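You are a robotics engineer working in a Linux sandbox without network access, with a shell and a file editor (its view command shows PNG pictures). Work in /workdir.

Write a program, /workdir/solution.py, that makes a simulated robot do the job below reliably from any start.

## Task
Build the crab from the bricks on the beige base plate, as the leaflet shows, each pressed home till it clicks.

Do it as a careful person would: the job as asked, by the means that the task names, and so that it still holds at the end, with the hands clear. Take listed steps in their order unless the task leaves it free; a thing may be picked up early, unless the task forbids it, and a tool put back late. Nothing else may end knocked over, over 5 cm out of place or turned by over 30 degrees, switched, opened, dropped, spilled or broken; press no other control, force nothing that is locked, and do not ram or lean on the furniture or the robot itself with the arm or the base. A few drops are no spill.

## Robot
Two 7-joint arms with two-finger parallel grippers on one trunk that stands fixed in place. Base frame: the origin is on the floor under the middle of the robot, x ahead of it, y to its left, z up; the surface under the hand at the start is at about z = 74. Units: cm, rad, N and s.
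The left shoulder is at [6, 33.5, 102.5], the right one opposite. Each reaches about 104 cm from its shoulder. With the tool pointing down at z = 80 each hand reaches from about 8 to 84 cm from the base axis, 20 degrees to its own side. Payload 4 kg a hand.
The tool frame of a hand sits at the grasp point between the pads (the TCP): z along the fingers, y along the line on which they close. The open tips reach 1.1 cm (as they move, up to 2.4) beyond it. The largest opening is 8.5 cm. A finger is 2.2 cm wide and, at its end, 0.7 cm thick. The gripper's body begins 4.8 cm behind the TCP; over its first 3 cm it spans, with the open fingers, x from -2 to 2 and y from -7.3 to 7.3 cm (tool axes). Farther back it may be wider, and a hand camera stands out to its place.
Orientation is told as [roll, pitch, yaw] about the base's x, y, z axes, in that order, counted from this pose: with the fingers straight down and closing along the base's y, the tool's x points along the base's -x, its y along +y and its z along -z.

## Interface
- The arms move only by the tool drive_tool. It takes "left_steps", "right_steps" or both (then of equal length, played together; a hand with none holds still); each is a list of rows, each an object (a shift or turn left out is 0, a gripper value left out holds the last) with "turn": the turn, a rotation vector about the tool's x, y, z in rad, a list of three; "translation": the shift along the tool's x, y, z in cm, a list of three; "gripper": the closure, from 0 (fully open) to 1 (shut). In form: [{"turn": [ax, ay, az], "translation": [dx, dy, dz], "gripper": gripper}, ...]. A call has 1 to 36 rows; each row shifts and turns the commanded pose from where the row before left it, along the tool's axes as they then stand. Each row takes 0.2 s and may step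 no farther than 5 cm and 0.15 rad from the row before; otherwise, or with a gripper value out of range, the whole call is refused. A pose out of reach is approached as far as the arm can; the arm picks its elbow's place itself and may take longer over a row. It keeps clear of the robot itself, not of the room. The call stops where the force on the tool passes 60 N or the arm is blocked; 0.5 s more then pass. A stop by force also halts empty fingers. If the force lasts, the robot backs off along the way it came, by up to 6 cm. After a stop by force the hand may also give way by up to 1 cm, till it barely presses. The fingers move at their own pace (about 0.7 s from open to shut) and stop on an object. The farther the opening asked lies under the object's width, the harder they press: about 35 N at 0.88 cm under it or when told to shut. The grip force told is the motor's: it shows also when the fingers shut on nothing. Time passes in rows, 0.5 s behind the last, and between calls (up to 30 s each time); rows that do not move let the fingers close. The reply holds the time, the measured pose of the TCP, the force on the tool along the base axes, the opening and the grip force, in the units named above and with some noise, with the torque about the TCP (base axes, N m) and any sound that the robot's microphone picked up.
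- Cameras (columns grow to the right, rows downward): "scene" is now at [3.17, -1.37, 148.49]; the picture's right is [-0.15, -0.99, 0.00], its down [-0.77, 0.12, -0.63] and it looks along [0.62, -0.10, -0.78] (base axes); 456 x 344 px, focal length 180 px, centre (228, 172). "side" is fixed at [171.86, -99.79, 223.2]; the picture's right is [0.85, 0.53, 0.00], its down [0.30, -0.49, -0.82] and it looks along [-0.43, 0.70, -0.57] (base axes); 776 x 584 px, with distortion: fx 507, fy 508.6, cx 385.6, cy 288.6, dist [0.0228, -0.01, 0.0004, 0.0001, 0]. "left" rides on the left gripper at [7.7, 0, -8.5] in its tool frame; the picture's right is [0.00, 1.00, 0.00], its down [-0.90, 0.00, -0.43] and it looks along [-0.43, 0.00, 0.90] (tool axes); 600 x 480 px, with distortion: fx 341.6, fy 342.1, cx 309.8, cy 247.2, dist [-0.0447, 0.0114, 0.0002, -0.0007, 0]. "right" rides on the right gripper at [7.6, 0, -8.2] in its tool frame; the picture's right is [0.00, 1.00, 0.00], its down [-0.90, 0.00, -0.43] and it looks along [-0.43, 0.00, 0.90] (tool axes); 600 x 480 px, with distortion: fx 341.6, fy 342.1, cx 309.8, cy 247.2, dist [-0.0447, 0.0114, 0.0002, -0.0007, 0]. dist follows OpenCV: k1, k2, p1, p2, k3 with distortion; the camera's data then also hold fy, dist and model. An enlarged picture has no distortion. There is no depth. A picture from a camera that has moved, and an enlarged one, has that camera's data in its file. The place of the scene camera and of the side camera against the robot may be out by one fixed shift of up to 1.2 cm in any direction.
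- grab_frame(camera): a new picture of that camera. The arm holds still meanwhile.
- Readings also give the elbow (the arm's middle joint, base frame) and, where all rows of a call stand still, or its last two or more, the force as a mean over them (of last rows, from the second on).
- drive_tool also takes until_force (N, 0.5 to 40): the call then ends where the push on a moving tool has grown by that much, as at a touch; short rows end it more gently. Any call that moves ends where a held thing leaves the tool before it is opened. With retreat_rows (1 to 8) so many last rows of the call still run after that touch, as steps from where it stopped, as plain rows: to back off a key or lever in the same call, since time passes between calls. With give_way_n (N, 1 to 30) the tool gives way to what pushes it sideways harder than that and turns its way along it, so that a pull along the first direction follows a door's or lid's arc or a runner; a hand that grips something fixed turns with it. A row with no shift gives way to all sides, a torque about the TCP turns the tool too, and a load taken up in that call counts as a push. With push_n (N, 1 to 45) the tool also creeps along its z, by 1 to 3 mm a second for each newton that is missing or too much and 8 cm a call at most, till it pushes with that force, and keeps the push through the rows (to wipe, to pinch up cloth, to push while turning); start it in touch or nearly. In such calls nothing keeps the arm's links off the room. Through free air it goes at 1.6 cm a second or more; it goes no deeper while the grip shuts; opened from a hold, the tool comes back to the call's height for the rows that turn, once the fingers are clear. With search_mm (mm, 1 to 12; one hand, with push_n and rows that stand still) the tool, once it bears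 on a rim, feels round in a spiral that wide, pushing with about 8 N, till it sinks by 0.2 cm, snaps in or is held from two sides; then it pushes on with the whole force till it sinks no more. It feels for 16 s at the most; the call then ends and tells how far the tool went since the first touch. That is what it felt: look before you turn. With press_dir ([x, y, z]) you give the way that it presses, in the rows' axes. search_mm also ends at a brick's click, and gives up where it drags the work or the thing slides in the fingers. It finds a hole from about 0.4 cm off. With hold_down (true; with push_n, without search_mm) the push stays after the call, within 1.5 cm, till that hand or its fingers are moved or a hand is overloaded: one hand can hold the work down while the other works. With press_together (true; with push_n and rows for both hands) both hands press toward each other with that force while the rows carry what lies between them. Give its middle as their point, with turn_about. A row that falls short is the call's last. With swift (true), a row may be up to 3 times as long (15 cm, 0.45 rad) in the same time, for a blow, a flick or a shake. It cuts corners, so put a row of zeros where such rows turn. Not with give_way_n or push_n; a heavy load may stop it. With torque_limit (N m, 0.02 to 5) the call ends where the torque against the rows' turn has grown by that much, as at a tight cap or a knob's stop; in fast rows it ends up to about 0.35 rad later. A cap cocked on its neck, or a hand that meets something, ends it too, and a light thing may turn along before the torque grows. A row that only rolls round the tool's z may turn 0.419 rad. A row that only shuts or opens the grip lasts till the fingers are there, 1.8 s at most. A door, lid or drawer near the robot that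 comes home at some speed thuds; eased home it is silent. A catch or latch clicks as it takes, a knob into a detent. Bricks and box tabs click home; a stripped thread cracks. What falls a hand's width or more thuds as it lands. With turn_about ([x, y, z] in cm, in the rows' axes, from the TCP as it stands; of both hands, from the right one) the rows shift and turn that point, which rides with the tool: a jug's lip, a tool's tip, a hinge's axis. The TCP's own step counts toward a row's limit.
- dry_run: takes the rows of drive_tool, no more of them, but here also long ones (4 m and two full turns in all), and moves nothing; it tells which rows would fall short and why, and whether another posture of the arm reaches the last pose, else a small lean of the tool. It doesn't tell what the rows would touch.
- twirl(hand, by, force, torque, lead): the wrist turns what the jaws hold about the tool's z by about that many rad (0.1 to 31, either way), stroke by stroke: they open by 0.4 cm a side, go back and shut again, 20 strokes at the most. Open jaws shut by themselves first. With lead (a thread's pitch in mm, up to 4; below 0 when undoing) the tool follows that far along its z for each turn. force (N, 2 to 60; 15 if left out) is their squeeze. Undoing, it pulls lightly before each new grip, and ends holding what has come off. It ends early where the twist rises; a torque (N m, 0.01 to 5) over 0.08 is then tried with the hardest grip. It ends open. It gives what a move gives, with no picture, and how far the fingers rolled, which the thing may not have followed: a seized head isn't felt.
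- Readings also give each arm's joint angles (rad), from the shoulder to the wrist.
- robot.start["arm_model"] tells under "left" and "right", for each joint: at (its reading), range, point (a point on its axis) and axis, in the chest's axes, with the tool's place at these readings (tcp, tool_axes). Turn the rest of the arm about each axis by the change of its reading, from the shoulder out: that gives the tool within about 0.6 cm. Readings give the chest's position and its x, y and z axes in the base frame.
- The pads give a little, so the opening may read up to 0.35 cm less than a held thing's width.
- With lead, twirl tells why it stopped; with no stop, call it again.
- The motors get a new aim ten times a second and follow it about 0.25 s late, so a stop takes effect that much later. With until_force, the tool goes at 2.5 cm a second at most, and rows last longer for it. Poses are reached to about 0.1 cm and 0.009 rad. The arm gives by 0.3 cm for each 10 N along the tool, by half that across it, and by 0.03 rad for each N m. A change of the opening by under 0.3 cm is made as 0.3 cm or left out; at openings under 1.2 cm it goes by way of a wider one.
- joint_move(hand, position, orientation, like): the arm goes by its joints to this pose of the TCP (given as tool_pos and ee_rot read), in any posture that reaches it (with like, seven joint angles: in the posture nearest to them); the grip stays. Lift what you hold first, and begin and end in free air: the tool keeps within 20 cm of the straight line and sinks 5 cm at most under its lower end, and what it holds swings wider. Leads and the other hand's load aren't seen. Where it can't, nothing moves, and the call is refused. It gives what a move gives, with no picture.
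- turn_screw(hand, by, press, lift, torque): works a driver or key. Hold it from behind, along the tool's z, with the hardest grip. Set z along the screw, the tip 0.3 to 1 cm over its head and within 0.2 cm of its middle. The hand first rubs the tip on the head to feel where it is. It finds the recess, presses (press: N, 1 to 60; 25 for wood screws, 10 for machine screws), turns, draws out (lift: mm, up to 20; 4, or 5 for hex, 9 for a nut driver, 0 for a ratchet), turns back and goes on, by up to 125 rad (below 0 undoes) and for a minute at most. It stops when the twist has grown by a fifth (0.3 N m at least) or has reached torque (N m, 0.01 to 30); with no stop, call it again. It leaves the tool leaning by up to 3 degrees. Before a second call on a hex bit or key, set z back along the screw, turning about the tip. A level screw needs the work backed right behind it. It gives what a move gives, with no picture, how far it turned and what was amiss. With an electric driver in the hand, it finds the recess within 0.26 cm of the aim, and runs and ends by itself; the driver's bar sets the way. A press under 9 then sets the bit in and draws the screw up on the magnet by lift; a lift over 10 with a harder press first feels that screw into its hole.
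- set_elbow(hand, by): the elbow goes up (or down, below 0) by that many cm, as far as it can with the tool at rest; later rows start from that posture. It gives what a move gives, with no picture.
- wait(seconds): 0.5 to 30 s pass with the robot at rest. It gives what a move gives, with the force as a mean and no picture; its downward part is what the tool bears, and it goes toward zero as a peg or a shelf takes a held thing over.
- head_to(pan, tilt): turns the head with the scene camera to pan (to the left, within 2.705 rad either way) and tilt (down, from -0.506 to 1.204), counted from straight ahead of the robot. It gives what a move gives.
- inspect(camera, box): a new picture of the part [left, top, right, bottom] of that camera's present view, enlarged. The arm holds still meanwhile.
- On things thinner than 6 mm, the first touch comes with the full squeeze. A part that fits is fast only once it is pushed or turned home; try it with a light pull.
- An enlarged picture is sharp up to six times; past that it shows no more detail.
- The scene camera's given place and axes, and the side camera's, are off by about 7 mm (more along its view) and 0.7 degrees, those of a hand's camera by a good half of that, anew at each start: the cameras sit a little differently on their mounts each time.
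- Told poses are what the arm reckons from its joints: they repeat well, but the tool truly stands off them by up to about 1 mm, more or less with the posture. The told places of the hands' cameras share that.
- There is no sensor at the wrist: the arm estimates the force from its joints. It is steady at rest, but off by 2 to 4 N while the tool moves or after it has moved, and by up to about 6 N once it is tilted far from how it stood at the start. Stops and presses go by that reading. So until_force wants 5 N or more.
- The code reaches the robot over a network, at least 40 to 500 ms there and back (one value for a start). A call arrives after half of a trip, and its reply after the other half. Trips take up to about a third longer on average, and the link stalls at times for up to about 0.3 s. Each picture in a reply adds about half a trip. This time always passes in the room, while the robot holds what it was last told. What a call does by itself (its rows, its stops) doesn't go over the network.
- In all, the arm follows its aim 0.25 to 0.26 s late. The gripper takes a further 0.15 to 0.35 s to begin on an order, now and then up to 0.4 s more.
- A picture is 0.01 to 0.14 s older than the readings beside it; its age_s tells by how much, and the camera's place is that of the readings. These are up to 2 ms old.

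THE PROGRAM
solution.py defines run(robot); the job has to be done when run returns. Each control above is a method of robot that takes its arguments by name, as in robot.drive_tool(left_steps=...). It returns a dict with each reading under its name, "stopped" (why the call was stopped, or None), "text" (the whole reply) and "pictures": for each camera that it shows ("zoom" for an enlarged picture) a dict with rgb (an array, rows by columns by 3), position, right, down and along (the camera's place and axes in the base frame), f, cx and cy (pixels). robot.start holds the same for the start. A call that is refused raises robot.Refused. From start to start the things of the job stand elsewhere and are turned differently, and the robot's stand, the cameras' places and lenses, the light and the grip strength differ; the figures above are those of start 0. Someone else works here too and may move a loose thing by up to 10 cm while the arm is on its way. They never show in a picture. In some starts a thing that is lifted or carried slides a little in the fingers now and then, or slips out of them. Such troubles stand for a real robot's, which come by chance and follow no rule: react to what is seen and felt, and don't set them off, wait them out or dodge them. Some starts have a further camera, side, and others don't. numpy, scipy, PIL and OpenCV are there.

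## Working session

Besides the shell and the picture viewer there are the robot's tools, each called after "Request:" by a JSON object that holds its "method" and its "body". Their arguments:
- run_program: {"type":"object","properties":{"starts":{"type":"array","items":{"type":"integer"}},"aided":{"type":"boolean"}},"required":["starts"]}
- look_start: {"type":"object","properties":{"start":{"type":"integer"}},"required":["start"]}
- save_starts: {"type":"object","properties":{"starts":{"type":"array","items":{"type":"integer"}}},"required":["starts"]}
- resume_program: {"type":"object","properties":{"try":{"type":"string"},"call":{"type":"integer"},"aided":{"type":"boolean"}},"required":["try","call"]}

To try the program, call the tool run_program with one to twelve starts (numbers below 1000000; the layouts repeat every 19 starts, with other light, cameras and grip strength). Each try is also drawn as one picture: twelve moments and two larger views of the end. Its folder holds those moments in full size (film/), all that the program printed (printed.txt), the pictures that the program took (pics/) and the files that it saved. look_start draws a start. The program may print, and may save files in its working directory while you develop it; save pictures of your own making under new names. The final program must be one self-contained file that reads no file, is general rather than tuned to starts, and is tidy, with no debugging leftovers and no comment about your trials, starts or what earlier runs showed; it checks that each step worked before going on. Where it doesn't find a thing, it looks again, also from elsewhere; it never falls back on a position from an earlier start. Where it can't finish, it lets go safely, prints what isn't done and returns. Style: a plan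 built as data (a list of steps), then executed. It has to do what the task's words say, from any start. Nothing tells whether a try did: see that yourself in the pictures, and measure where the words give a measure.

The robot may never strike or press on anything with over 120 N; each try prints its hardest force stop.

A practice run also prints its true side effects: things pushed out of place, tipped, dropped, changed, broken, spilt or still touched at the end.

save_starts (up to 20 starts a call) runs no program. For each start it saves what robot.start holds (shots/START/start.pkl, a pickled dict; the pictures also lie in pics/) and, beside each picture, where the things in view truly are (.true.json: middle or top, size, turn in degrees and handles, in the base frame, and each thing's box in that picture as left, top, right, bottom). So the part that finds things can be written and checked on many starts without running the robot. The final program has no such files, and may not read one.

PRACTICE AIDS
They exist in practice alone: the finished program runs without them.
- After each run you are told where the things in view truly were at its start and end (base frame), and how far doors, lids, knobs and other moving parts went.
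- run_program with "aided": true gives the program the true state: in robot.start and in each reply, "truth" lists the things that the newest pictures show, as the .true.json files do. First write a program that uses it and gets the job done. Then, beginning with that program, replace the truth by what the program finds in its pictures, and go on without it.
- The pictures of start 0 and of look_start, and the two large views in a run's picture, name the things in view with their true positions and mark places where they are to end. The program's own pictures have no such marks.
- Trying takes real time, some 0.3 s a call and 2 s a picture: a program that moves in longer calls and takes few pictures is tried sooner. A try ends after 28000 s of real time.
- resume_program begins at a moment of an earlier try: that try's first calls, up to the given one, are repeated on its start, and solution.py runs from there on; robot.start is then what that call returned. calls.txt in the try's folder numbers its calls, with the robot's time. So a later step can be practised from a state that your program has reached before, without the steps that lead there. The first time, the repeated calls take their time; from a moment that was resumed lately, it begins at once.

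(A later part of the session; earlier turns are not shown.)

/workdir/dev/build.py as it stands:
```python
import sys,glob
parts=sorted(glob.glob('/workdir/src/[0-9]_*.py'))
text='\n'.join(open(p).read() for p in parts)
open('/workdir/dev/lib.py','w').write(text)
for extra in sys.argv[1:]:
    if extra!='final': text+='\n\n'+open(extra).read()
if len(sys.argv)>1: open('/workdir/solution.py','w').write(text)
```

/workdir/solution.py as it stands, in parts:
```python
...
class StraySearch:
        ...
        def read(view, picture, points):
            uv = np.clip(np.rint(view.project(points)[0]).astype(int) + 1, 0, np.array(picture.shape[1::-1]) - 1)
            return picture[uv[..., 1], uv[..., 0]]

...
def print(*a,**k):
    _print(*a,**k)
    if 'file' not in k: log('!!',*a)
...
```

```bash
cd /workdir; cat src/2_vision.py
```

```text
# ------------------------------------------------------------------ seeing

# How well each pixel label (in the order OTHER ... UNSEEN) suits a thing of a given colour.
SUITS = {RED: (0.3, -1.5, 1, 0, -0.5, 0, -0.3, 0),
         ORANGE: (0.3, -1.5, 0, 1, 0.7, 0, -0.5, 0),
         BEIGE: (0.3, -1.5, 0, 0.3, 1, 0.6, 0, 0),
         WHITE: (0.5, -1, 0, -0.3, 0.3, 1, -0.3, 0),
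         BLACK: (0.5, -0.3, -0.5, -0.5, -0.5, -0.2, 1, 0)}
# The least outline, support and suitability at which a brick of a given colour counts as seen.
SEEN_AT = {RED: (0.47, 0.47, 0.3), ORANGE: (0.47, 0.47, 0.3), WHITE: (0.47, 0.43, 0.3), BLACK: (0.57, 0.5, 0.12)}
TABLE_HEIGHT = 74.0   # about; each hand feels for it
AREA_LOW, AREA_SIZE = np.array([35.0, -75.0]), np.array([80.0, 140.0])
Thing = namedtuple('Thing', 'kind pose')


def label(smooth):
    """Sorts the pixels by colour, with the turquoise table top as the measure of light."""
    hue, sat, val = cv2.split(cv2.cvtColor(smooth, cv2.COLOR_RGB2HSV))
    hue = (hue + 60) % 360 - 60
    teal = (abs(hue - 180) < 35) & (sat > 0.15) & (val > 60)
    table_sat, table_val = (np.median(sat[teal]), np.median(val[teal])) if teal.sum() > 500 else (0.35, 170)
    labels = np.full(hue.shape, OTHER, np.uint8)
    labels[(sat < 0.25) & (val > 0.55 * table_val)] = WHITE
    labels[(abs(hue - 180) < 32) & (sat > 0.55 * table_sat)] = TABLE
    labels[(hue > 26) & (hue < 100) & (sat > np.clip(0.53 - 0.01 * hue, 0.15, 0.25))] = BEIGE
    labels[(hue > 12) & (hue < 45) & (sat > np.clip(0.03 * hue - 0.55, 0.25, 0.5))] = ORANGE
    labels[(hue <= 12) & (sat > 0.2)] = RED
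    labels[(val < 0.33 * table_val) & ((sat * val < 0.1 * table_val) | (labels == TABLE))] = BLACK
    return labels


def filled(points, shape):
    """A mask of the convex hull of these (column, row) points."""
    mask = np.zeros(shape, np.uint8)
    hull = cv2.convexHull(np.clip(points, -1e4, 1e4).astype(np.float32))
    cv2.fillConvexPoly(mask, np.rint(hull * 16).astype(np.int32), 1, shift=4)
    return mask > 0


def grown(mask, by):
    return cv2.dilate(mask.astype(np.uint8), np.ones((2 * by + 1, 2 * by + 1))) > 0


def opened(mask, size):
    return cv2.morphologyEx(mask.astype(np.uint8), cv2.MORPH_OPEN, np.ones((size, size))) > 0


def distances_to(mask):
    return np.minimum(cv2.distanceTransform((~mask).astype(np.uint8), cv2.DIST_L2, 5), 1000)


class View:
    """A picture without distortion from a hand camera."""

    def __init__(self, picture, mount, correction, hand_hulls):
        axes = np.array([picture['right'], picture['down'], picture['along']]).T
        self.told = pose(picture['position'], Rotation.from_matrix(axes).as_matrix())
        self.correct(correction)
        self.tool = self.told @ np.linalg.inv(mount)
        self.f, self.centre = picture['f'], np.array([picture['cx'], picture['cy']])
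        self.smooth = cv2.GaussianBlur(picture['rgb'].astype(np.float32), (0, 0), 0.8)
        self.labels = label(self.smooth)
        self.covered = np.any([self.mask(apply(self.tool, hull)) for hull in hand_hulls], axis=0)
        self.labels[self.covered] = UNSEEN

    def correct(self, correction):
        self.camera = self.told @ correction
        self.eye, self.calibrated = self.camera[:3, 3], (correction != np.eye(4)).any()

    def project(self, points, camera=None):
        camera = self.camera if camera is None else camera
        local = (np.asarray(points) - camera[:3, 3]) @ camera[:3, :3]
        depth = np.maximum(local[..., 2], 0.1)
        return local[..., :2] / depth[..., None] * self.f + self.centre, depth

    def mask(self, points):
        return filled(self.project(points)[0], self.smooth.shape[:2])

    def silhouette(self, thing):
        return self.mask(apply(thing.pose, thing.kind.shape.outer))

    def shows(self, points):
        """Which of these points lie in the picture and clear of the hand."""
        uv, _ = self.project(points)
        inside = (uv > 3).all(axis=1) & (uv < np.array(self.covered.shape[::-1]) - 4).all(axis=1)
        inside[inside] = ~self.covered[uv[inside, 1].astype(int), uv[inside, 0].astype(int)]
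        return inside


class Chart:
    """A view's labels laid out on a level plane."""

    def __init__(self, view, z, low, size, cell, labels=None):
        self.view, self.z, self.low, self.cell = view, z, np.array(low), cell
        rows, columns = np.mgrid[:int(size[1] / cell), :int(size[0] / cell)]
        uv, _ = view.project(np.dstack([low[0] + columns * cell, low[1] + rows * cell, np.full(rows.shape, z)]))
        self.labels = cv2.remap(view.labels if labels is None else labels, np.clip(uv, -9, 9999).astype(np.float32),
                                None, cv2.INTER_NEAREST, borderValue=UNSEEN)

    def cells(self, thing):
        """Where the lines of sight through a thing's corners meet the chart."""
        points, eye = apply(thing.pose, thing.kind.shape.outer), self.view.eye
        spots = eye[:2] + (points[:, :2] - eye[:2]) * ((eye[2] - self.z) / (eye[2] - points[:, 2]))[:, None]
        return (spots - self.low) / self.cell

    def placings(self, parts, guesses):
        """Slides each guessed pose to where the parts' colours suit best; the best come first."""
        scores = {kind.colour: np.array(SUITS[kind.colour], np.float32)[self.labels] for kind, _ in parts}
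        found = []
        for T in guesses:
            outlines = [self.cells(thing) for thing in placed(parts, T)]
            corner = np.floor(np.vstack(outlines).min(axis=0))
            stamp = np.zeros(np.ceil(np.vstack(outlines).max(axis=0) - corner)[::-1].astype(int) + 1, np.uint8)
            for (kind, _), outline in zip(parts, outlines):
                stamp[filled(outline - corner, stamp.shape)] = kind.colour
            if np.all(np.less_equal(stamp.shape, self.labels.shape)):
                total = sum(cv2.matchTemplate(score, (stamp == colour).astype(np.float32), cv2.TM_CCORR)
                            for colour, score in scores.items())
                _, value, _, at = cv2.minMaxLoc(total)
                found.append((value, shifted(T, np.r_[(at - corner) * self.cell, 0])))
        return [T for _, T in sorted(found, key=lambda item: -item[0])]


def alone(kind):
    return [Thing(kind, np.eye(4))]


def placed(parts, T):
    return [Thing(kind, T @ place) for kind, place in parts]


def hidden(eye, points, thing):
    """Which points the thing's body hides from the eye."""
    inverse, planes = np.linalg.inv(thing.pose), thing.kind.shape.planes
    start = apply(inverse, eye)
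    height = planes[:, :3] @ start + planes[:, 3] + 0.02
    rate = (apply(inverse, points) - start) @ planes[:, :3].T
    crossing = -height / np.where(rate == 0, 1e-9, rate)
    enter = np.where(rate < 0, crossing, 0).max(axis=1)
    leave = np.where(rate >= 0, crossing, 1).min(axis=1)
    return enter < np.minimum(leave, 1)


class Edges:
    """The edges that a view should show of parts at the pose T, and the picture's gradients across them."""

    def __init__(self, view, parts, T, blockers, reach):
        things, samples = placed(parts, T), []
        for kind, W in things:
            shape = kind.shape
            sight = apply(np.linalg.inv(W), view.eye) - shape.points
            front1, front2 = (sight * shape.face1).sum(axis=1) > 0, (sight * shape.face2).sum(axis=1) > 0
            sharp = (shape.face1 * shape.face2).sum(axis=1) < 0.95
            keep = np.flatnonzero((front1 != front2) | (front1 & front2 & sharp))
            # Of a black body only the contour is sure to show.
            body = (keep < shape.body_samples) & ((front1 != front2)[keep] | (kind.colour != BLACK))
            samples.append((apply(W, shape.points[keep]), shape.tangents[keep] @ W[:3, :3].T, body))
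        points, tangents, body = (np.concatenate(column) for column in zip(*samples))
        keep = view.shows(points)
        for thing in [*things, *blockers]:
            keep[keep] = ~hidden(view.eye, points[keep], thing)
        self.points, self.body, self.count = points[keep], body[keep], keep.sum()
        if self.count < 20:
            return
        self.uv, depth = view.project(self.points)
        along = view.project(self.points + 0.01 * tangents[keep])[0] - self.uv
        normals = along[:, ::-1] * (1, -1) / np.maximum(np.linalg.norm(along, axis=1), 1e-9)[:, None]
        self.scale = view.f / depth
        slant = (normals * (self.uv - view.centre)).sum(axis=1) / view.f
        push = (np.c_[normals, -slant] * self.scale[:, None]) @ view.camera[:3, :3].T
        self.jacobian = np.c_[push, np.cross(self.points - T[:3, 3], push)]
        self.half = int(2 * (reach * self.scale.max() + 3))
        offsets = np.arange(-self.half - 1, self.half + 2) / 2
        grid = (self.uv[:, None] + offsets[:, None] * normals[:, None]).astype(np.float32)
        profile = cv2.remap(view.smooth, grid, None, cv2.INTER_CUBIC, borderMode=cv2.BORDER_REPLICATE)
        self.gradient = np.linalg.norm(profile[:, 2:] - profile[:, :-2], axis=2)

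    def best_of(self, steps):
        """The pose step that lays the most samples on strong edges; outline and studs count alike."""
        strength = (self.gradient / (self.gradient + 12)).astype(np.float32)
        strength = cv2.GaussianBlur(strength, (0, 1), max(0.1 * np.median(self.scale), 1))
        rows = np.r_[np.flatnonzero(self.body)[::1 + self.body.sum() // 400],
                     np.flatnonzero(~self.body)[::1 + 2 * (self.count // 1500)]]
        weights = np.where(self.body[rows], 1 / max(self.body[rows].sum(), 50), 1 / max((~self.body[rows]).sum(), 50))
        merits = []
        for chunk in np.array_split(steps, 1 + len(steps) // 1000):
            columns = np.rint(2 * chunk @ self.jacobian[rows].T).astype(int) + self.half
            merits.append(strength[rows, np.clip(columns, 0, 2 * self.half)] @ weights)
        return steps[np.concatenate(merits).argmax()]

    def match(self, width):
        """For each sample: how many pixels off the nearest strong edge lies, and a weight from 0 to 1."""
        g = self.gradient
        offsets = np.arange(-self.half + 1, self.half) / 2
        peak = (g[:, 1:-1] >= g[:, :-2]) & (g[:, 1:-1] > g[:, 2:])
        spread = np.maximum(width * self.scale, 0.8)[:, None]
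        merit = peak * g[:, 1:-1] / (g[:, 1:-1] + 8) * np.exp(-0.5 * (offsets / spread) ** 2)
        rows, best = np.arange(self.count), merit.argmax(axis=1)
        a, b, c = g[rows, best], g[rows, best + 1], g[rows, best + 2]
        return offsets[best] + 0.25 * np.clip((c - a) / np.maximum(2 * b - a - c, 1e-6), -1, 1), merit[rows, best]


# The mean weight of the body's edges, that of all edges, and the sum of all weights above what grain gives.
Fit = namedtuple('Fit', 'pose outline support evidence')
SLIDE_AND_SPIN = np.eye(6)[[0, 1, 5]]


def fit(views, parts, T, leeway, reach=0.0, twist=0.0, blockers=(), ways=SLIDE_AND_SPIN):
    """Lays the parts' edges on those of the views, starting from T.

    It first tries shifts up to reach along the first two ways and turns up to twist about the third.
    leeway tells how far T may be off along and about its own axes.
    """
    start, axes = T, np.kron(np.eye(2), T[:3, :3])
    stiffness = axes @ np.diag(np.maximum(leeway, 1e-4) ** -2.0) @ axes.T
    if reach:
        sweep = twist * max(kind.shape.radius for kind, _ in parts)
        edges = Edges(views[0], parts, T, blockers, 1.5 * reach + sweep)
        if edges.count >= 20:
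            shifts = np.linspace(-reach, reach, 2 * int(reach / 0.06) + 1)
            turns = np.linspace(-twist, twist, 2 * int(sweep / 0.08) + 1) if sweep > 0.08 else [0]
            T = nudged(T, edges.best_of(np.stack(np.meshgrid(shifts, shifts, turns), axis=-1).reshape(-1, 3) @ ways))
    for width in (0.1, 0.07, 0.05, 0.04, 0.04, 0.04):
        sets = [Edges(view, parts, T, blockers, 2.5 * width) for view in views]
        sets = [(edges.jacobian, edges.body, *edges.match(width)) for edges in sets if edges.count >= 20]
        if not sets:
            return Fit(T, 0.0, 0.0, 0.0)
        jacobian, body, offset, weight = (np.concatenate(column) for column in zip(*sets))
        weighted = jacobian.T * weight / 4
        pull = weighted @ offset - stiffness @ step_between(start, T)
        T = nudged(T, np.linalg.solve(weighted @ jacobian + stiffness, pull))
    return Fit(T, weight[body].sum() / max(body.sum(), 20), weight.mean(), (weight - 0.4).sum())


def level(sideways, height, tilt, yaw):
    """The leeway of a thing that stands level."""
    return sideways, sideways, height, tilt, tilt, yaw


def suitability(view, things):
    """How well the colours within the things' silhouettes suit them (1 at best), and the share unseen."""
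    expected = np.zeros(view.labels.shape, np.uint8)
    for thing in things:
        expected[view.silhouette(thing)] = thing.kind.colour
    seen = (expected > 0) & (view.labels != UNSEEN)
    score = sum(np.array(SUITS[colour])[view.labels[seen & (expected == colour)]].sum() for colour in SUITS)
    corners = np.vstack([apply(thing.pose, thing.kind.shape.outer) for thing in things])
    return score / max(seen.sum(), 1), 1 - view.shows(corners).mean()


def find_work(view, parts, z, near=None, blockers=(), twist=0.6):
    """The pose of the plate with what is built on it, sought about the pose near; None if it is not in view."""
    labels = view.labels.copy()
    for thing in blockers:
        labels[grown(view.silhouette(thing), 3)] = UNSEEN
    if near is None:
        chart = Chart(view, z + PLATE_H, AREA_LOW, AREA_SIZE, 0.3, labels)
        near, yaws = flat(*view.tool[:2, 3], z, 0), np.arange(-np.pi, 0, 0.04)
    else:
        chart = Chart(view, z + PLATE_H, near[:2, 3] - 27, (54, 54), 0.25, labels)
        yaws = yaw_of(near) + np.arange(-twist, twist + 0.01, 0.04)
    guesses = chart.placings(parts, [flat(*near[:2, 3], z, yaw) for yaw in yaws])
    if not guesses:
        return None
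    guess = chart.placings(parts, [guesses[0] @ flat(0, 0, 0, yaw) for yaw in np.linspace(-0.04, 0.04, 5)])[0]
    if suitability(view, placed(parts, guess))[0] < 0.3:
        return None
    # A camera that sits nearer or farther than told shows the plate at another size.
    results, sight = [], view.eye - guess[:3, 3]
    for lift in (0,) if view.calibrated else (0, -0.5, 0.5, -1, 1, -1.5, 1.5):
        result = Fit(shifted(guess, lift * sight / sight[2]), 0, 0, 0)
        for reach in (0.6, 0.2):
            result = fit([view], parts, result.pose, level(1, 0.3, 0.01, 0.05), reach, reach / 20, blockers)
        results.append(result)
        if result.support > 0.65:
            break
    T, outline, _, evidence = max(results, key=lambda result: result.evidence)
    return T if outline > 0.45 and evidence > 30 and suitability(view, placed(parts, T))[0] > 0.4 else None


def find_bricks(view, z, known=()):
    """The upright bricks that lie on the table in full view, leaving out the known things."""
    labels = view.labels.copy()
    for thing in known:
        labels[grown(view.silhouette(thing), 2) & (labels != UNSEEN)] = OTHER
    labels[(labels == BEIGE) & grown(opened(labels == ORANGE, 3), 8)] = ORANGE      # paled by glare
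    cell, found = 0.125, []
    whole = Chart(view, z + 1, AREA_LOW, AREA_SIZE, cell, labels)
    for colour in (RED, ORANGE, WHITE, BLACK):
        count, index, stats, _ = cv2.connectedComponentsWithStats(opened(whole.labels == colour, 3).astype(np.uint8))
        for i in range(1, count):
            x, y, w, h, area = stats[i]
            if (0.6 if colour == BLACK else 3) < area * cell ** 2 < 200:
                x0, y0 = max(x - 30, 0), max(y - 30, 0)
                blob = index[y0:y + h + 30, x0:x + w + 30] == i
                low, size = AREA_LOW + cell * np.array([x0, y0]), cell * np.array(blob.shape[::-1])
                chart = Chart(view, z + 1, low, size, cell, labels)
                for brick in explain_blob(chart, blob, colour, z):
                    if all(apart(brick.pose, other.pose) > 1.4 for other in found):
                        found.append(brick)
    return found


def explain_blob(chart, blob, colour, z):
    """Takes bricks off a patch of colour, the best supported first, till none is left."""
    view, bricks = chart.view, []
    around = grown(blob, 4)
    if (chart.labels[around & ~blob] == TABLE).mean() < 0.2:
        return bricks
    chart.labels[~grown(blob, 8) & (chart.labels == colour)] = TABLE
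    while blob.sum() * chart.cell ** 2 > (0.6 if colour == BLACK else 6 if bricks else 3):
        middle = chart.low + np.argwhere(blob).mean(axis=0)[::-1] * chart.cell
        trials = []
        for kind in (k for k in KINDS if k.colour == colour):
            spins = kind is not BLACK_ROUND
            yaws = np.linspace(0, kind.period, max(1, int(kind.period * kind.shape.radius / 0.45)), endpoint=False)
            tried = []
            for T in chart.placings(alone(kind), [flat(*middle, z, yaw) for yaw in yaws]):
                if len(tried) < 4 and all(abs(wrap(yaw_of(T) - yaw, kind.period)) > 0.9 for yaw in tried):
                    tried.append(yaw_of(T))
                    result = fit([view], alone(kind), T, level(1, 0.1, 0.005, 0.3 * spins), 0.4, 0.15 * spins, bricks)
                    trials.append((result, Thing(kind, result.pose)))
        if not trials:
            break
        result, brick = max(trials, key=lambda trial: trial[0].evidence)
        suits, unseen = suitability(view, [brick])
        if unseen > 0.05 or np.less((result.outline, result.support, suits), SEEN_AT[colour]).any():
            break
        bricks.append(brick)
        taken = filled(chart.cells(brick), blob.shape)
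        chart.labels[taken] = UNSEEN
        rest = opened(blob & ~grown(taken, 2), 5)
        if rest.sum() >= blob.sum():
            break
        blob = rest
    return bricks


def heights(things, low, cell, count, z):
    """A square map of the height at which something laid on the things would rest."""
    ys, xs = np.mgrid[:count, :count] * cell
    ground = np.full(xs.shape, z, np.float32)
    for kind, T in things:
        local = apply(np.linalg.inv(T), np.dstack([xs + low[0], ys + low[1], np.full(xs.shape, T[2, 3])]))
        roofs = kind.shape.planes[kind.shape.planes[:, 2] > 0.1]
        top = (-(local[..., :2] @ roofs[:, :2].T + roofs[:, 3]) / roofs[:, 2]).min(axis=2)
        top += STUD_H * (top > kind.shape.size[2] - STUD_H - 0.01)
        under = (abs(local[..., :2]) < kind.shape.size[:2] - 0.2).all(axis=2)
        ground = np.where(under, np.maximum(ground, T[2, 3] + top), ground)
    return ground


def unexplained(view, colour, known):
    """A score for each pixel: above 0 where it has the colour, though no known or large thing accounts for it."""
    score, unknown = np.array(SUITS[colour], np.float32)[view.labels], view.labels != TABLE
    for thing in known:
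        inside = grown(view.silhouette(thing), 1)
        suits = np.array(SUITS[thing.kind.colour], np.float32)[view.labels]
        score[inside & (suits >= score)] = -0.5 if thing.kind is PLATE else 0 if thing.kind.colour == colour else -0.3
        unknown &= ~inside
    radius = 3.2 * view.f / (view.eye[2] - TABLE_HEIGHT)
    large = distances_to(distances_to(~unknown) > radius) < radius + 3
    return np.where(large & (score > -0.3), np.float32(-0.3), score)


class StraySearch:
    """Trial poses of a brick, each let down on the known things, climb toward the best match with some views."""

    CELL, COUNT = 0.15, 240

    def __init__(self, views, kind, near, known, z):
        self.views, self.shape, self.near, self.random = views, kind.shape, near[:2], np.random.default_rng(0)
        self.low = self.near - self.CELL * self.COUNT / 2
        self.ground = heights(known, self.low, self.CELL, self.COUNT, z)
        body = self.shape.body_samples
        self.rim = np.r_[:body:max(1, body // 90), body:len(self.shape.points):8]
        self.skin, self.normals, self.areas = self.shape.skin(self.random, 90)
        self.pictures = [self.layers(view, kind, known) for view in views]

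    @staticmethod
    def layers(view, kind, known):
        """For each pixel: how well its colour suits the brick, and the strength and heading of its edge."""
        gx, gy = (cv2.Sobel(view.smooth, cv2.CV_32F, *order) / 8 for order in ((1, 0), (0, 1)))
        tensor = np.dstack([(gx * gx).sum(axis=2), (gx * gy).sum(axis=2), (gy * gy).sum(axis=2)])
        tensor /= (tensor[..., 0] + tensor[..., 2] + 60)[..., None]
        layers = np.dstack([unexplained(view, kind.colour, known), tensor * ~view.covered[..., None]])
        return np.pad(cv2.GaussianBlur(layers, (0, 0), 1.2), ((1, 1), (1, 1), (0, 0)))

    def judge(self, xy, rotations):
        """The middles of the trial bricks once let down, and their merits."""
        def turned(vectors):
            return vectors.astype(np.float32) @ rotations.transpose(0, 2, 1).astype(np.float32)

        def read(view, picture, points):
            uv = np.clip(np.rint(view.project(points)[0]).astype(int) + 1, 0, np.array(picture.shape[1::-1]) - 1)
            return picture[uv[..., 1], uv[..., 0]]

        shape, rim, middle = self.shape, self.rim, self.shape.size * UP / 2
        edge, faces = turned(shape.points[rim] - middle), turned(self.normals)
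        cells = np.clip(np.rint((edge[..., :2] + (xy - self.low)[:, None]) / self.CELL).astype(int), 0, self.COUNT - 1)
        centres = np.c_[xy, (self.ground[cells[..., 1], cells[..., 0]] - edge[..., 2]).max(axis=1)]
        edge, surface = edge + centres[:, None], turned(self.skin - middle) + centres[:, None]
        merit = 0
        for view, picture in zip(self.views, self.pictures):
            sight = (view.eye - centres) / np.linalg.norm(view.eye - centres, axis=1)[:, None]
            facing = np.maximum(faces @ sight[..., None], 0)[..., 0]
            merit += (facing * read(view, picture, surface)[..., 0]) @ self.areas
            local = (sight[:, None] @ rotations)[:, 0]
            front1, front2 = local @ shape.face1[rim].T > 0, local @ shape.face2[rim].T > 0
            shown = front1 | (front2 & (rim < shape.body_samples))
            along = view.project(edge + 0.01 * turned(shape.tangents[rim]))[0] - view.project(edge)[0]
            tx, ty = np.moveaxis(along / (np.linalg.norm(along, axis=2)[..., None] + 1e-9), 2, 0)
            _, gxx, gxy, gyy = np.moveaxis(read(view, picture, edge), 2, 0)
            across = ty * ty * gxx - 2 * tx * ty * gxy + tx * tx * gyy
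            merit += (shown * (across - 0.15)).mean(axis=1) * self.areas.sum() * 0.6
        return centres, merit

    def judge_all(self, xy, turns):
        results = [self.judge(xy[i:i + 1500], turns[i:i + 1500].as_matrix()) for i in range(0, len(xy), 1500)]
        return (np.concatenate(column) for column in zip(*results))

    def best_poses(self, trials=24000, brood=6000):
        """Poses about the brick's middle, the best first."""
        random = self.random
        on_faces = [Rotation.align_vectors([-UP], [plane[:3]])[0] for plane in self.shape.planes]
        lying = Rotation.concatenate(on_faces + [Rotation.identity()] * 3)
        leans = Rotation.from_rotvec(random.normal(0, 0.4, (trials, 3)) * (random.random((trials, 1)) < 0.4))
        headings = Rotation.from_rotvec(random.uniform(-np.pi, np.pi, (trials, 1)) * UP)
        turns = leans * headings * lying[random.integers(len(lying), size=trials)]
        centres, merit = self.judge_all(self.near + random.normal(0, 4, (trials, 2)), turns)
        for spread, keep in zip(np.geomspace(0.7, 0.08, 14), np.geomspace(600, 60, 14).astype(int)):
            parents = np.repeat(np.argsort(-merit)[:keep], brood // keep)
            jolts = random.normal(0, spread, (len(parents), 5)) * (random.random((len(parents), 5)) < 0.6)
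            jolts[::brood // keep] = 0
            turns = Rotation.from_rotvec(jolts[:, 2:] / (self.shape.radius + 0.5)) * turns[parents]
            centres, merit = self.judge_all(centres[parents, :2] + jolts[:, :2], turns)
            winners = merit.reshape(keep, -1).argmax(axis=1) + np.arange(keep) * (brood // keep)
            centres, merit, turns = centres[winners], merit[winners], turns[winners]
        return [pose(centres[i], turns[i].as_matrix()) for i in np.argsort(-merit)]


def find_stray(views, kind, near, known, z):
    """A brick that rests in any attitude near a place; None if nothing there looks like it."""
    starts = []
    for T in StraySearch(views, kind, near, known, z).best_poses():
        if len(starts) < 6 and all(np.linalg.norm(step_between(T, other)) > 0.5 for other in starts):
            starts.append(T)
    flips = [pose(rotation=turn(vector)) @ pose(-kind.shape.size * UP / 2) for vector in (0 * UP, *np.pi * np.eye(3))]
    leeway = (0.5, 0.5, 0.5, 0.15, 0.15, 0.15 * (kind is not BLACK_ROUND))
    result = max((fit(views, alone(kind), T @ flip, leeway, blockers=known) for T in starts for flip in flips),
                 key=lambda result: result.evidence)
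    return Thing(kind, result.pose) if is_real(views, kind, result, known) else None


def is_real(views, kind, result, known):
    """A stray brick shows its colour where none is expected or, amid bricks of that colour, very clear edges."""
    covers = [view.silhouette(Thing(kind, result.pose)) & ~view.covered for view in views]
    scores = np.concatenate([unexplained(view, kind.colour, known)[cover] for view, cover in zip(views, covers)])
    odd = scores.sum() / max(len(scores), 1)
    return result.outline > 0.48 and (odd > 0.25 or odd > -0.05 and result.support > 0.55)
```

```bash
cd /workdir && cat src/4_scene.py src/5_grips.py
```

```text
# ------------------------------------------------------------------ what is where

MAP_CELL = 0.5


def gap(points, thing):
    """The least distance from the points to the box about a thing; below 0 inside it."""
    half = thing.kind.shape.size * (1, 1, 0.5)
    outside = abs(apply(np.linalg.inv(thing.pose), points) - half[2] * UP) - half
    return (np.linalg.norm(np.maximum(outside, 0), axis=1) + np.minimum(outside.max(axis=1), 0)).min()


def footprint(thing, margin=0.0):
    """Points all over the ground that a thing covers."""
    xs, ys = (np.linspace(-h, h, int(2 * h) + 2) for h in thing.kind.shape.size[:2] + margin)
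    return apply(thing.pose, [(x, y, 0) for x in xs for y in ys])


def map_cells(points):
    return (np.asarray(points)[..., :2] - AREA_LOW) / MAP_CELL


def map_spots(mask):
    return AREA_LOW + MAP_CELL * np.argwhere(mask)[:, ::-1]


def look_up(grid, points):
    cells = np.clip(np.rint(map_cells(points)).astype(int), 0, np.array(grid.shape[::-1]) - 1)
    return grid[cells[..., 1], cells[..., 0]]


def room_about(mask):
    return np.minimum(distances_to(mask) * MAP_CELL, 20)


def is_gone(view, brick):
    """Whether a view shows most of a brick's place, and bare table there."""
    suits, unseen = suitability(view, [brick])
    return suits < -0.2 and unseen < 0.6


class Scene:
    """What the cameras have shown so far: the work, the loose bricks and the bare table."""

    def __init__(self):
        self.work, self.built, self.bricks = None, [], []
        self.work_lost = False                                                   # it may have turned by any angle
        self.searched = []                                                       # places where a stray was not
        self.table = np.zeros((AREA_SIZE[::-1] / MAP_CELL).astype(int), bool)    # seen bare, or under a known thing
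        self.top = self.table.copy()                                             # all within the table's edges
        self.to_low = self.to_tall = room_about(self.table)

    def parts(self):
        return alone(PLATE) + [Thing(step.kind, seat_of(step)) for step in self.built]

    def work_things(self):
        return [] if self.work is None else placed(self.parts(), self.work)

    def things(self):
        return self.work_things() + self.bricks

    def bricks_of(self, kind):
        return [brick for brick in self.bricks if brick.kind is kind]

    def forget(self, place, but=()):
        self.bricks = [brick for brick in self.bricks if apart(brick.pose, place) > 1 or any(brick is b for b in but)]

    def update(self, view, z, held=()):
        """Takes in a view; returns the things that it showed."""
        seen, twist = [], np.pi if self.work_lost and self.built else 0.6 + self.work_lost
        work = find_work(view, self.parts(), z, self.work, held, twist)
        if work is not None and view.shows(apply(work, PLATE.shape.studs)).mean() > (0.7 if self.work_lost else 0.4):
            self.work, self.work_lost = work, False
            seen.append(Thing(PLATE, work))
        self.chart_table(view, z, self.work_things() if seen else [])
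        found = [brick for brick in find_bricks(view, z, [*self.work_things(), *held])
                 if look_up(self.top, brick.pose[:3, 3])]
        kept = [brick for brick in self.bricks
                if all(gap(footprint(brick) + UP, new) > 0 for new in found) and not is_gone(view, brick)]
        self.bricks = kept + found
        self.chart_table(view, z, found)
        return seen + found

    def chart_table(self, view, z, things):
        """Whatever amid the table top is neither table nor a known thing counts as an obstacle."""
        chart = Chart(view, z, AREA_LOW, AREA_SIZE, MAP_CELL)
        self.table |= opened(chart.labels == TABLE, 3)
        for thing in things:
            self.table |= grown(filled(chart.cells(thing), self.table.shape), 1)
        _, index, stats, _ = cv2.connectedComponentsWithStats(self.table.astype(np.uint8))
        if len(stats) > 1:
            self.top = filled(np.argwhere(index == 1 + stats[1:, cv2.CC_STAT_AREA].argmax())[:, ::-1], index.shape)
            obstacles = self.top & ~self.table
            self.to_low, self.to_tall = room_about(opened(obstacles, 5)), room_about(opened(obstacles, 15))

    def clearance(self, points, z, but=None):
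        """How near these points of a hand come to anything on the table."""
        gaps = [gap(points, thing) for thing in self.things()
                if thing is not but and np.linalg.norm(thing.pose[:2, 3] - points[0, :2]) < 30]
        low_points = points[points[:, 2] < z + 3]
        return min(*gaps, look_up(self.to_tall, points).min(), look_up(self.to_low, low_points).min(initial=9))

    def free_room(self, things):
        """For each map cell: how far it lies from these things, obstacles and the table's edge."""
        taken = ~cv2.morphologyEx(self.table.astype(np.uint8), cv2.MORPH_CLOSE, np.ones((5, 5))).astype(bool)
        for thing in things:
            taken |= filled(map_cells(footprint(thing)), taken.shape)
        return room_about(taken)

    def odd_place(self, views, colour, z):
        """Where the views show most of a colour that no known thing accounts for; None if there is no such place."""
        marks = [(unexplained(view, colour, self.things()) > 0.9).astype(np.uint8) for view in views]
        votes = sum(Chart(view, z + 1, AREA_LOW, AREA_SIZE, MAP_CELL, mark).labels == 1
                    for view, mark in zip(views, marks))
        votes = cv2.blur((votes * self.table).astype(np.float32), (5, 5))
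        spots = [spot for spot in map_spots(votes > 0.15)
                 if all(np.linalg.norm(spot - old[:2]) > 4 for old in self.searched)]
        return np.r_[spots[look_up(votes, spots).argmax()], z] if spots else None

    def top_along(self, A, B, margin):
        """The height of the tallest thing that a hand passes within a margin between two poses."""
        path = np.linspace(A[:3, 3], B[:3, 3], 30)
        return max((thing.pose[2, 3] + thing.kind.shape.size[2] for thing in self.things()
                    if gap(np.c_[path[:, :2], np.full(30, thing.pose[2, 3])], thing) < margin), default=-np.inf)


def calibrate(views, sightings, z):
    """The camera's true pose on its mount, such that all views agree on where the things stand.

    sightings holds, for each view, the things that it showed.
    """
    things, marks = [], []
    for view, seen in zip(views, sightings):
        for thing in seen:
            shape, others = thing.kind.shape, [other for other in seen if other is not thing]
            T = fit([view], alone(thing.kind), thing.pose, level(1, 0.5, 0.02, 0.1), blockers=others).pose
            same = [i for i, other in enumerate(things) if other.kind is thing.kind and apart(other.pose, T) < 2.5]
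            index = same[0] if same else len(things)
            if index == len(things):
                things.append(Thing(thing.kind, T))
            twist = yaw_of(things[index].pose) - yaw_of(T)
            T = T @ flat(0, 0, 0, twist if thing.kind is BLACK_ROUND else twist - wrap(twist, thing.kind.period))
            points = np.vstack([shape.outer[::1 + len(shape.outer) // 8], shape.studs[::3]])
            points = points[view.shows(apply(T, points))]
            marks.append((view, index, points, view.project(apply(T, points))[0]))
    counts = np.bincount([index for _, index, _, _ in marks], minlength=1)
    if sum(len(points) for _, index, points, _ in marks if counts[index] > 1) < 60:
        return None

    def misfit(x):
        correction, places = nudged(np.eye(4), x[:6]), x[6:].reshape(-1, 3)
        poses = [flat(px, py, z, yaw) for px, py, yaw in places]
        errors = [view.project(apply(poses[index], points), view.told @ correction)[0] - uv
                  for view, index, points, uv in marks]
        return np.r_[np.concatenate(errors).ravel(), x[:3] / 0.5, x[3:6] / 0.007]

    guess = np.concatenate([np.zeros(6)] + [np.r_[T[:2, 3], yaw_of(T)] for _, T in things])
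    return nudged(np.eye(4), least_squares(misfit, guess, loss='soft_l1', x_scale='jac').x[:6])
# ------------------------------------------------------------------ gripping

TIP_HEIGHT = 0.7      # of the fingertips over the underside of a gripped brick
FINGER_PLAY = 1.3     # by which the open fingers are wider than what they are to grip
GRIP_WIDTH = MAX_WIDTH - FINGER_PLAY   # the most that is gripped
STUD_SPAN = PITCH + 2 * STUD_R         # across two rows of studs
LOOK_BACK = 9.0       # how far a hand stands off a brick to look at it
LEANS = (-0.62, 1.2)  # how far a hand can lean over the table; above 0 its camera is on the upper side

# tool: the hand's pose; brick: the brick's pose that goes with it; width: of what is gripped.
Grip = namedtuple('Grip', 'tool brick width')


def hand_points(width):
    """Points (tool axes) on the parts of a hand that may meet something beside a brick."""
    tip, half = tip_length(width), width / 2
    corners = np.array([(0, 0), (0.75, 0), (1.4, -1.2), (1.9, -3.5), (4.0, -4.0)]) + (half, tip)
    outline = np.vstack([np.linspace(a, b, 4) for a, b in zip(corners, corners[1:])])
    fingers = [(x, side * y, z) for x in (-1.1, 0, 1.1) for side in (1, -1) for y, z in outline]
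    camera = [(x, y, -6.5) for x in (5, 8, 11) for y in (-2.5, 0, 2.5)]
    body = [(x, y, z) for z, r in ((-4.8, 2), (-8, 4), (-12, 4.6), (-16, 4.6)) for x in (-r, r) for y in (-3, 0, 3)]
    return np.array(fingers + camera + body)


def hold_pose(kind, spin, slide=0.0):
    """The tool's pose in a brick's axes, and the width that it grips."""
    width = 2 * kind.shape.size[int(abs(np.cos(spin)) > 0.5)]
    return upright(kind.hold + slide, 0, TIP_HEIGHT + tip_length(width), spin), width


def stud_hold_pose(spin):
    """The same for a grip on the studs."""
    return upright(0, 0, BRICK_H + tip_length(STUD_SPAN) - 0.08, spin), STUD_SPAN


def press_places(kind):
    """Where the shut fingertips press a brick (its axes): over its middle first, then toward either end.

    A sloped brick has no studs over its middle, so the fingertips bear on it with their edge.
    """
    x, _, top = kind.shape.size
    if kind is RED_LONG_SLOPE:
        return np.array([(1.1, 0, BRICK_H - 0.33), (1.8, 0, BRICK_H - 0.61), (-1.4, 0, top)])
    if kind.hold:
        return np.array([(0.92, 0, BRICK_H), (1.5, 0, BRICK_H - 0.32), (-0.4, 0, top)])
    return np.array([(side * max(x - PITCH, 0), 0, top) for side in (0, 1, -1)])


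def likenesses(brick):
    """The poses at which a brick looks just as it lies."""
    return [brick.pose @ flat(0, 0, 0, yaw) for yaw in np.arange(0, 2 * np.pi - 0.01, brick.kind.period)]


def nearest_likeness(brick, T):
    """That pose of the brick whose heading is nearest to T's."""
    if brick.kind is BLACK_ROUND:
        return brick.pose @ flat(0, 0, 0, yaw_of(T) - yaw_of(brick.pose))
    return min(likenesses(brick), key=lambda like: abs(wrap(yaw_of(like) - yaw_of(T))))


def lies_on(brick, seat):
    """Whether a brick is in its seat or rests on the studs right over it."""
    offset = step_between(shifted(seat, STUD_H / 2 * UP), nearest_likeness(brick, seat))
    return (abs(offset) < (0.4, 0.4, STUD_H, 0.08, 0.08, 0.1)).all()


def backed(tool, by):
    return tool @ pose((0, 0, -by))


def leaned(hand, grip):
    """The grip with the fingers leant outward as far as the arm needs to reach it; None if it cannot."""
    tip = tip_length(grip.width)
    point, axis = apply(grip.tool, (0, 0, tip)), np.cross(hand.outward(grip.tool[:3, 3]), UP)
    for lean in np.arange(0, 0.7, 0.02):
        rotation = turn(lean * axis) @ grip.tool[:3, :3]
        dip = ((grip.width + FINGER_PLAY) / 2 + 0.75) * abs(rotation[2, 1]) + 1.1 * abs(rotation[2, 0])
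        tool = backed(pose(point + max(0, hand.table + dip + 0.1 - point[2]) * UP, rotation), tip)
        if min(hand.slack(tool), hand.slack(backed(tool, LOOK_BACK))) > 0:
            return grip._replace(tool=tool) if hand.reaches(tool) else None
    return None


def resting(held):
    """The best way to set a held brick down: what is then left to do, and the tool's pose over the spot.

    The brick goes upright if the hand can lean far enough for it to fall that way; otherwise it is
    stood on a side, from where one or two more grips right it.
    """
    shape, options = held.kind.shape, []
    # Each way to lie: the brick's axis that points up, the work left, and how far it may fall into place.
    ways = [(UP, 0, 0.8 * np.arctan(shape.size[:2] @ abs(held.pose[1, 1::-1]))), (-UP, 6, 0.8)]
    ways += [(sign * np.eye(3)[axis], 2 + 2 * (2 * shape.size[1 - axis] > GRIP_WIDTH) + 0.1 * shape.size[axis], 0.1)
             for axis, sign in ((0, 1), (0, -1), (1, 1), (1, -1)) if not (held.kind.hold and (axis, sign) == (0, -1))]
    for up, work, may_fall in ways:
        x, y, z = held.pose[:3, :3] @ up
        fall = np.clip(np.arctan2(x, -z), *LEANS) - np.arctan2(x, -z)
        rotation = Rotation.align_vectors([UP], [up])[0].as_matrix() @ held.pose[:3, :3].T @ turn((0, fall, 0))
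        options.append((work + abs(fall) + 7 * (abs(fall) > may_fall) + 20 * (abs(y) > 0.7), pose(rotation=rotation)))
    work, tool = min(options, key=lambda option: option[0])
    middle, points = apply(tool @ held.pose, shape.size * UP / 2), apply(tool @ held.pose, shape.outer)
    return work, shifted(tool, -np.r_[middle[:2], points[:, 2].min()])


def righting_grips(brick):
    """Grips on a brick in any attitude, with costs: low if they hold well and then leave the brick upright."""
    kind, shape, T = brick.kind, brick.kind.shape, brick.pose
    if kind is BLACK_ROUND:
        T = T @ flat(0, 0, 0, np.arctan2(-T[2, 0], T[2, 1]))
    if not kind.hold and kind is not BLACK_ROUND and tilt_of(T) < 0.3:
        for hold, width in map(stud_hold_pose, (0, np.pi)):
            yield 0.6, Grip(T @ hold, T, width)
    skin, normals, areas = shape.skin(np.random.default_rng(0), 800)
    for axis, sign, lean in itertools.product(range(3), (1, -1), (LEANS[0], -0.4, 0, 0.3)):
        y, width = sign * T[:3, axis], shape.size[axis] * (2 if axis < 2 else 1)
        if abs(y[2]) > 0.65 or width > GRIP_WIDTH:
            continue
        x = np.cross(UP, y) / np.linalg.norm(y[:2])
        centred = pose(apply(T, shape.size * UP / 2), np.c_[x, y, np.cross(x, y)] @ turn((0, lean, 0)))
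        for aside, depth in itertools.product((-2.4, -1.2, -0.6, 0, 0.6, 1.2, 2.4), (-1.0, -0.4, 0.2, 0.8)):
            tool = centred @ pose((aside, 0, depth - tip_length(width)))
            held = Thing(kind, np.linalg.inv(tool) @ T)
            points = apply(held.pose, skin)
            under_pad = (abs(points[:, 0]) < 1.0) & (points[:, 2] < tip_length(width) - 0.1)
            hold = min(areas[under_pad & (side * normals[:, axis] > 0.85)].sum() for side in (1, -1))
            if hold > 0.6:
                work, rest = resting(held)
                if apply(rest, hand_points(width + FINGER_PLAY))[:, 2].min() > 0.2:
                    awkward = 0.5 * abs(lean) + abs(y[2]) + 0.3 * (1 + rest[2, 2]) + 0.15 * abs(aside) + (axis == 2)
                    yield work + awkward - 0.5 * min(hold, 2.5), Grip(tool, T, width)
```

View /workdir/runs/038_start115/pics/833_zoom.png

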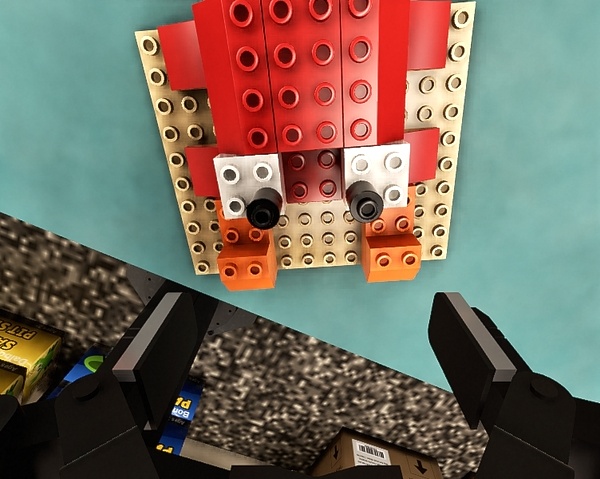

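View /workdir/dev/leaflet.png

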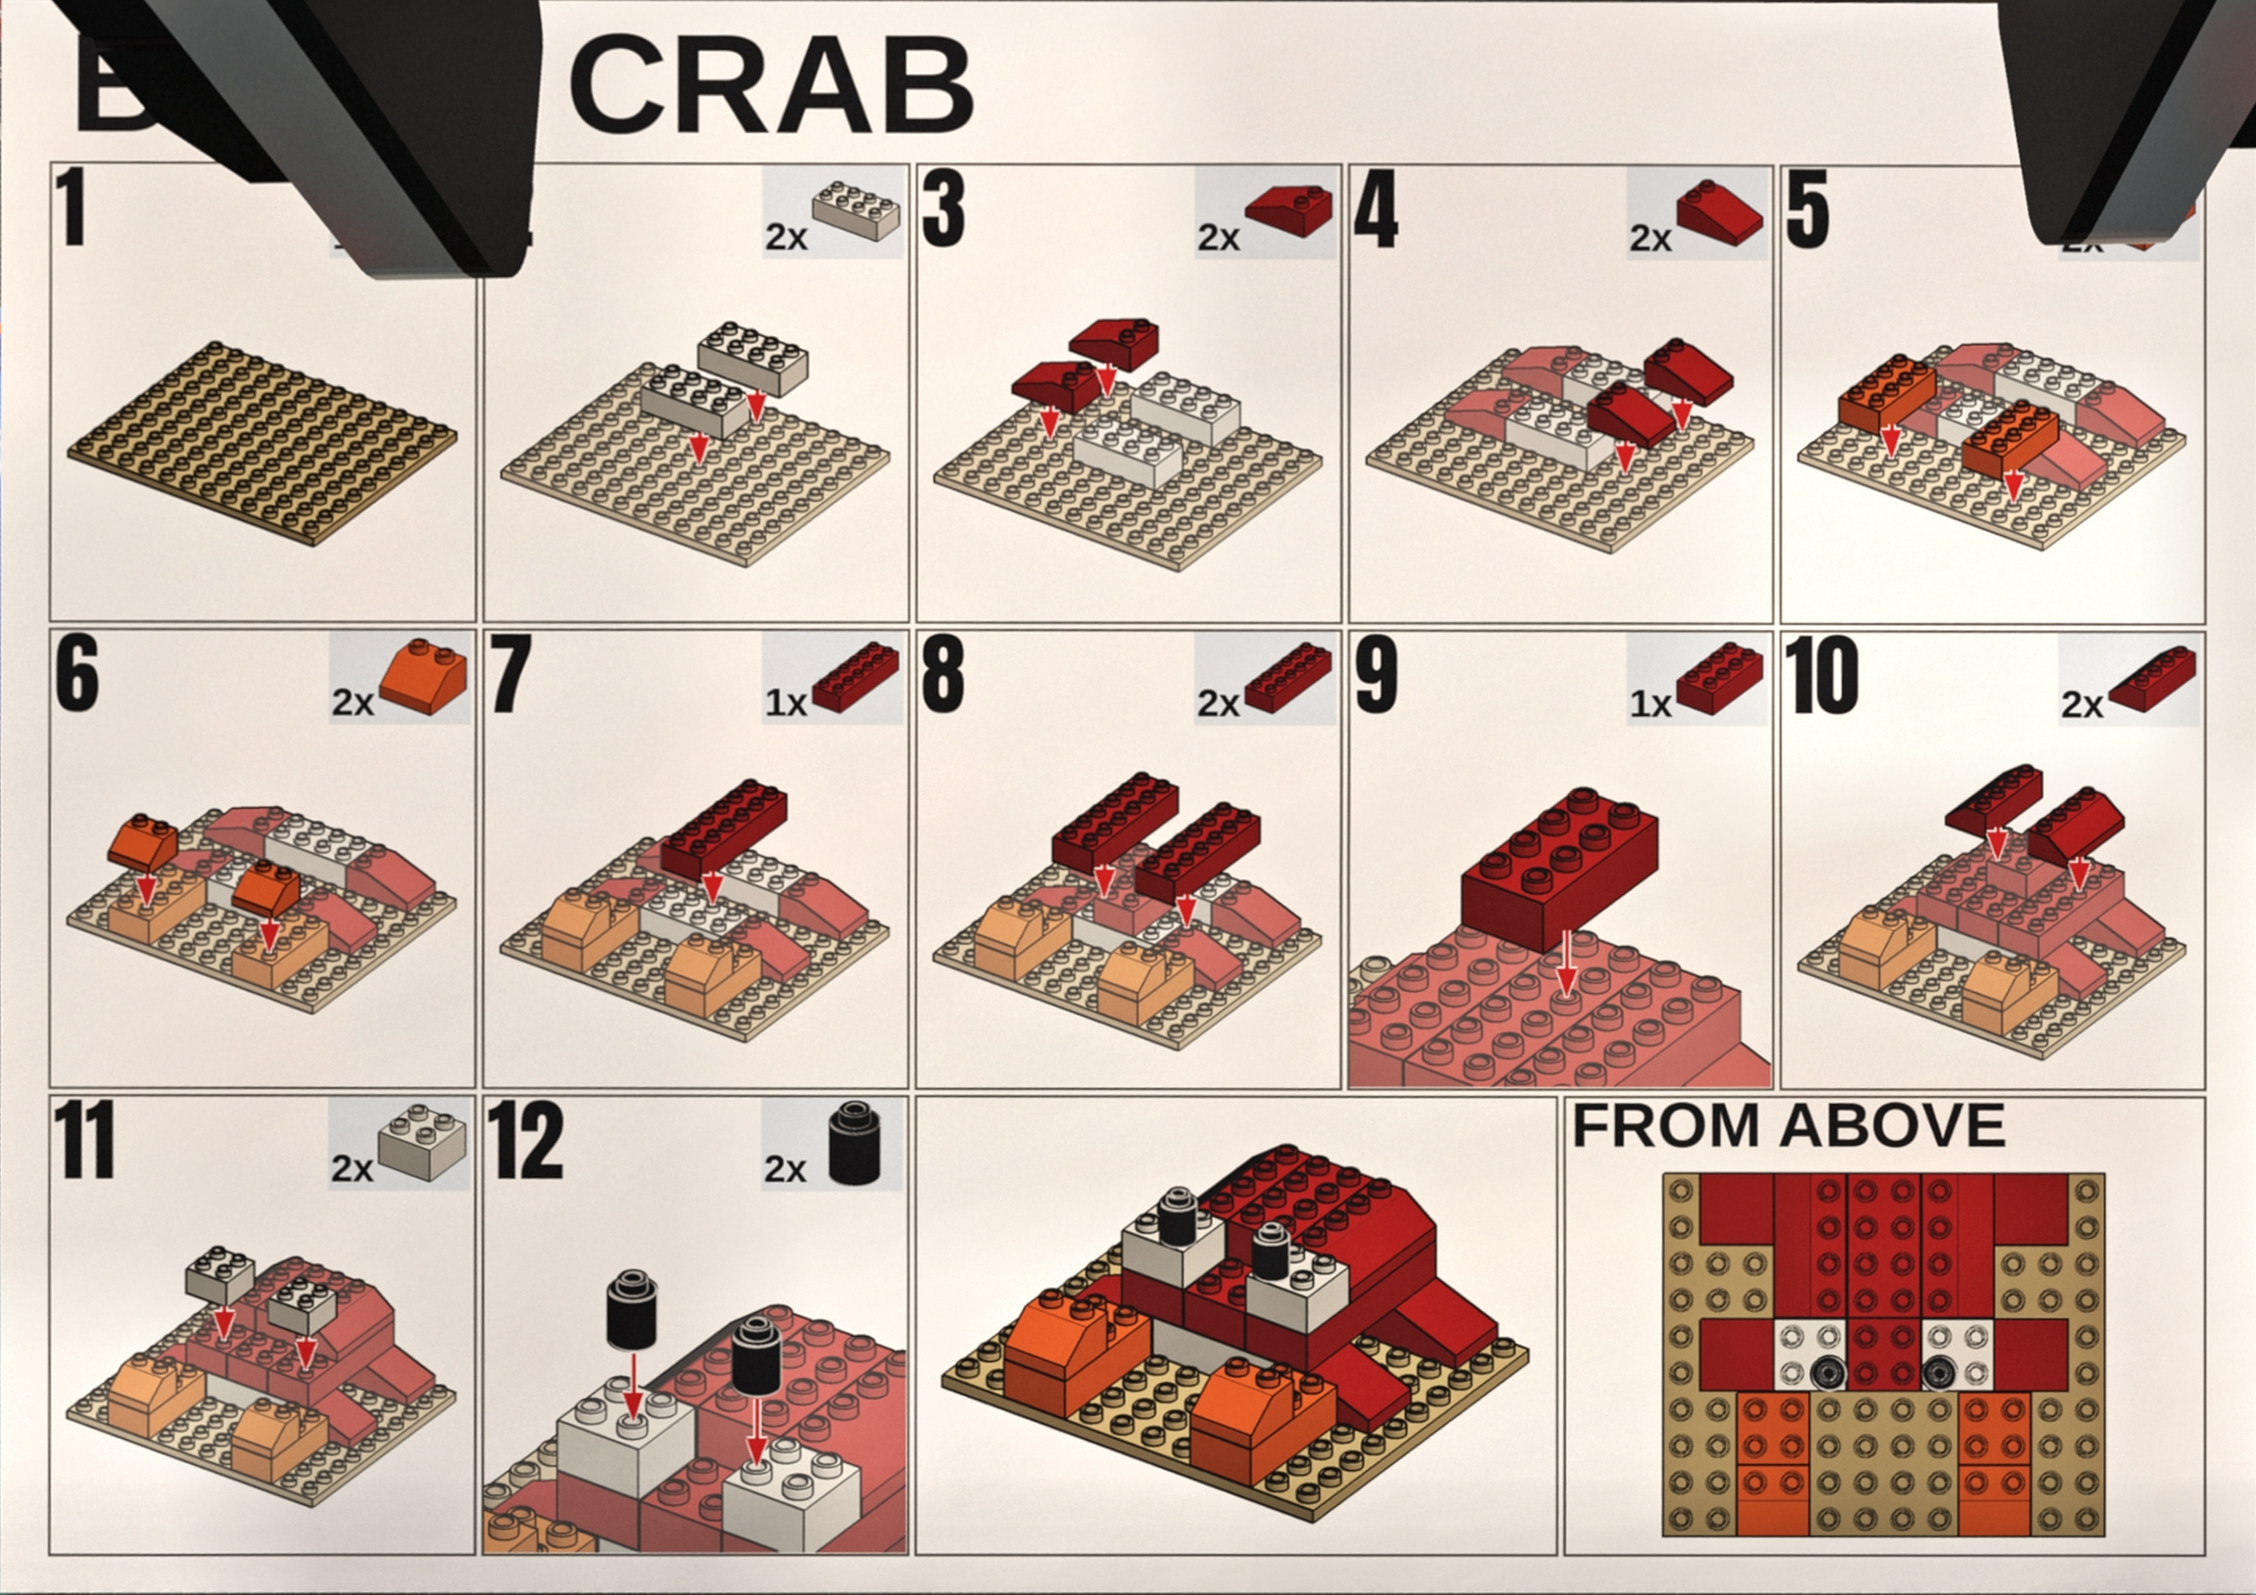

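```bash
cd /workdir && cp -r src dev/src_038 && python dev/build.py final && python -c "
import ast
t=open('solution.py').read(); ast.parse(t)
print(len(t.split('\n')), max(map(len,t.split('\n'))))
" && grep -n "open(\|truth\|pickle\|log(" solution.py
```

```text
1864 119
```

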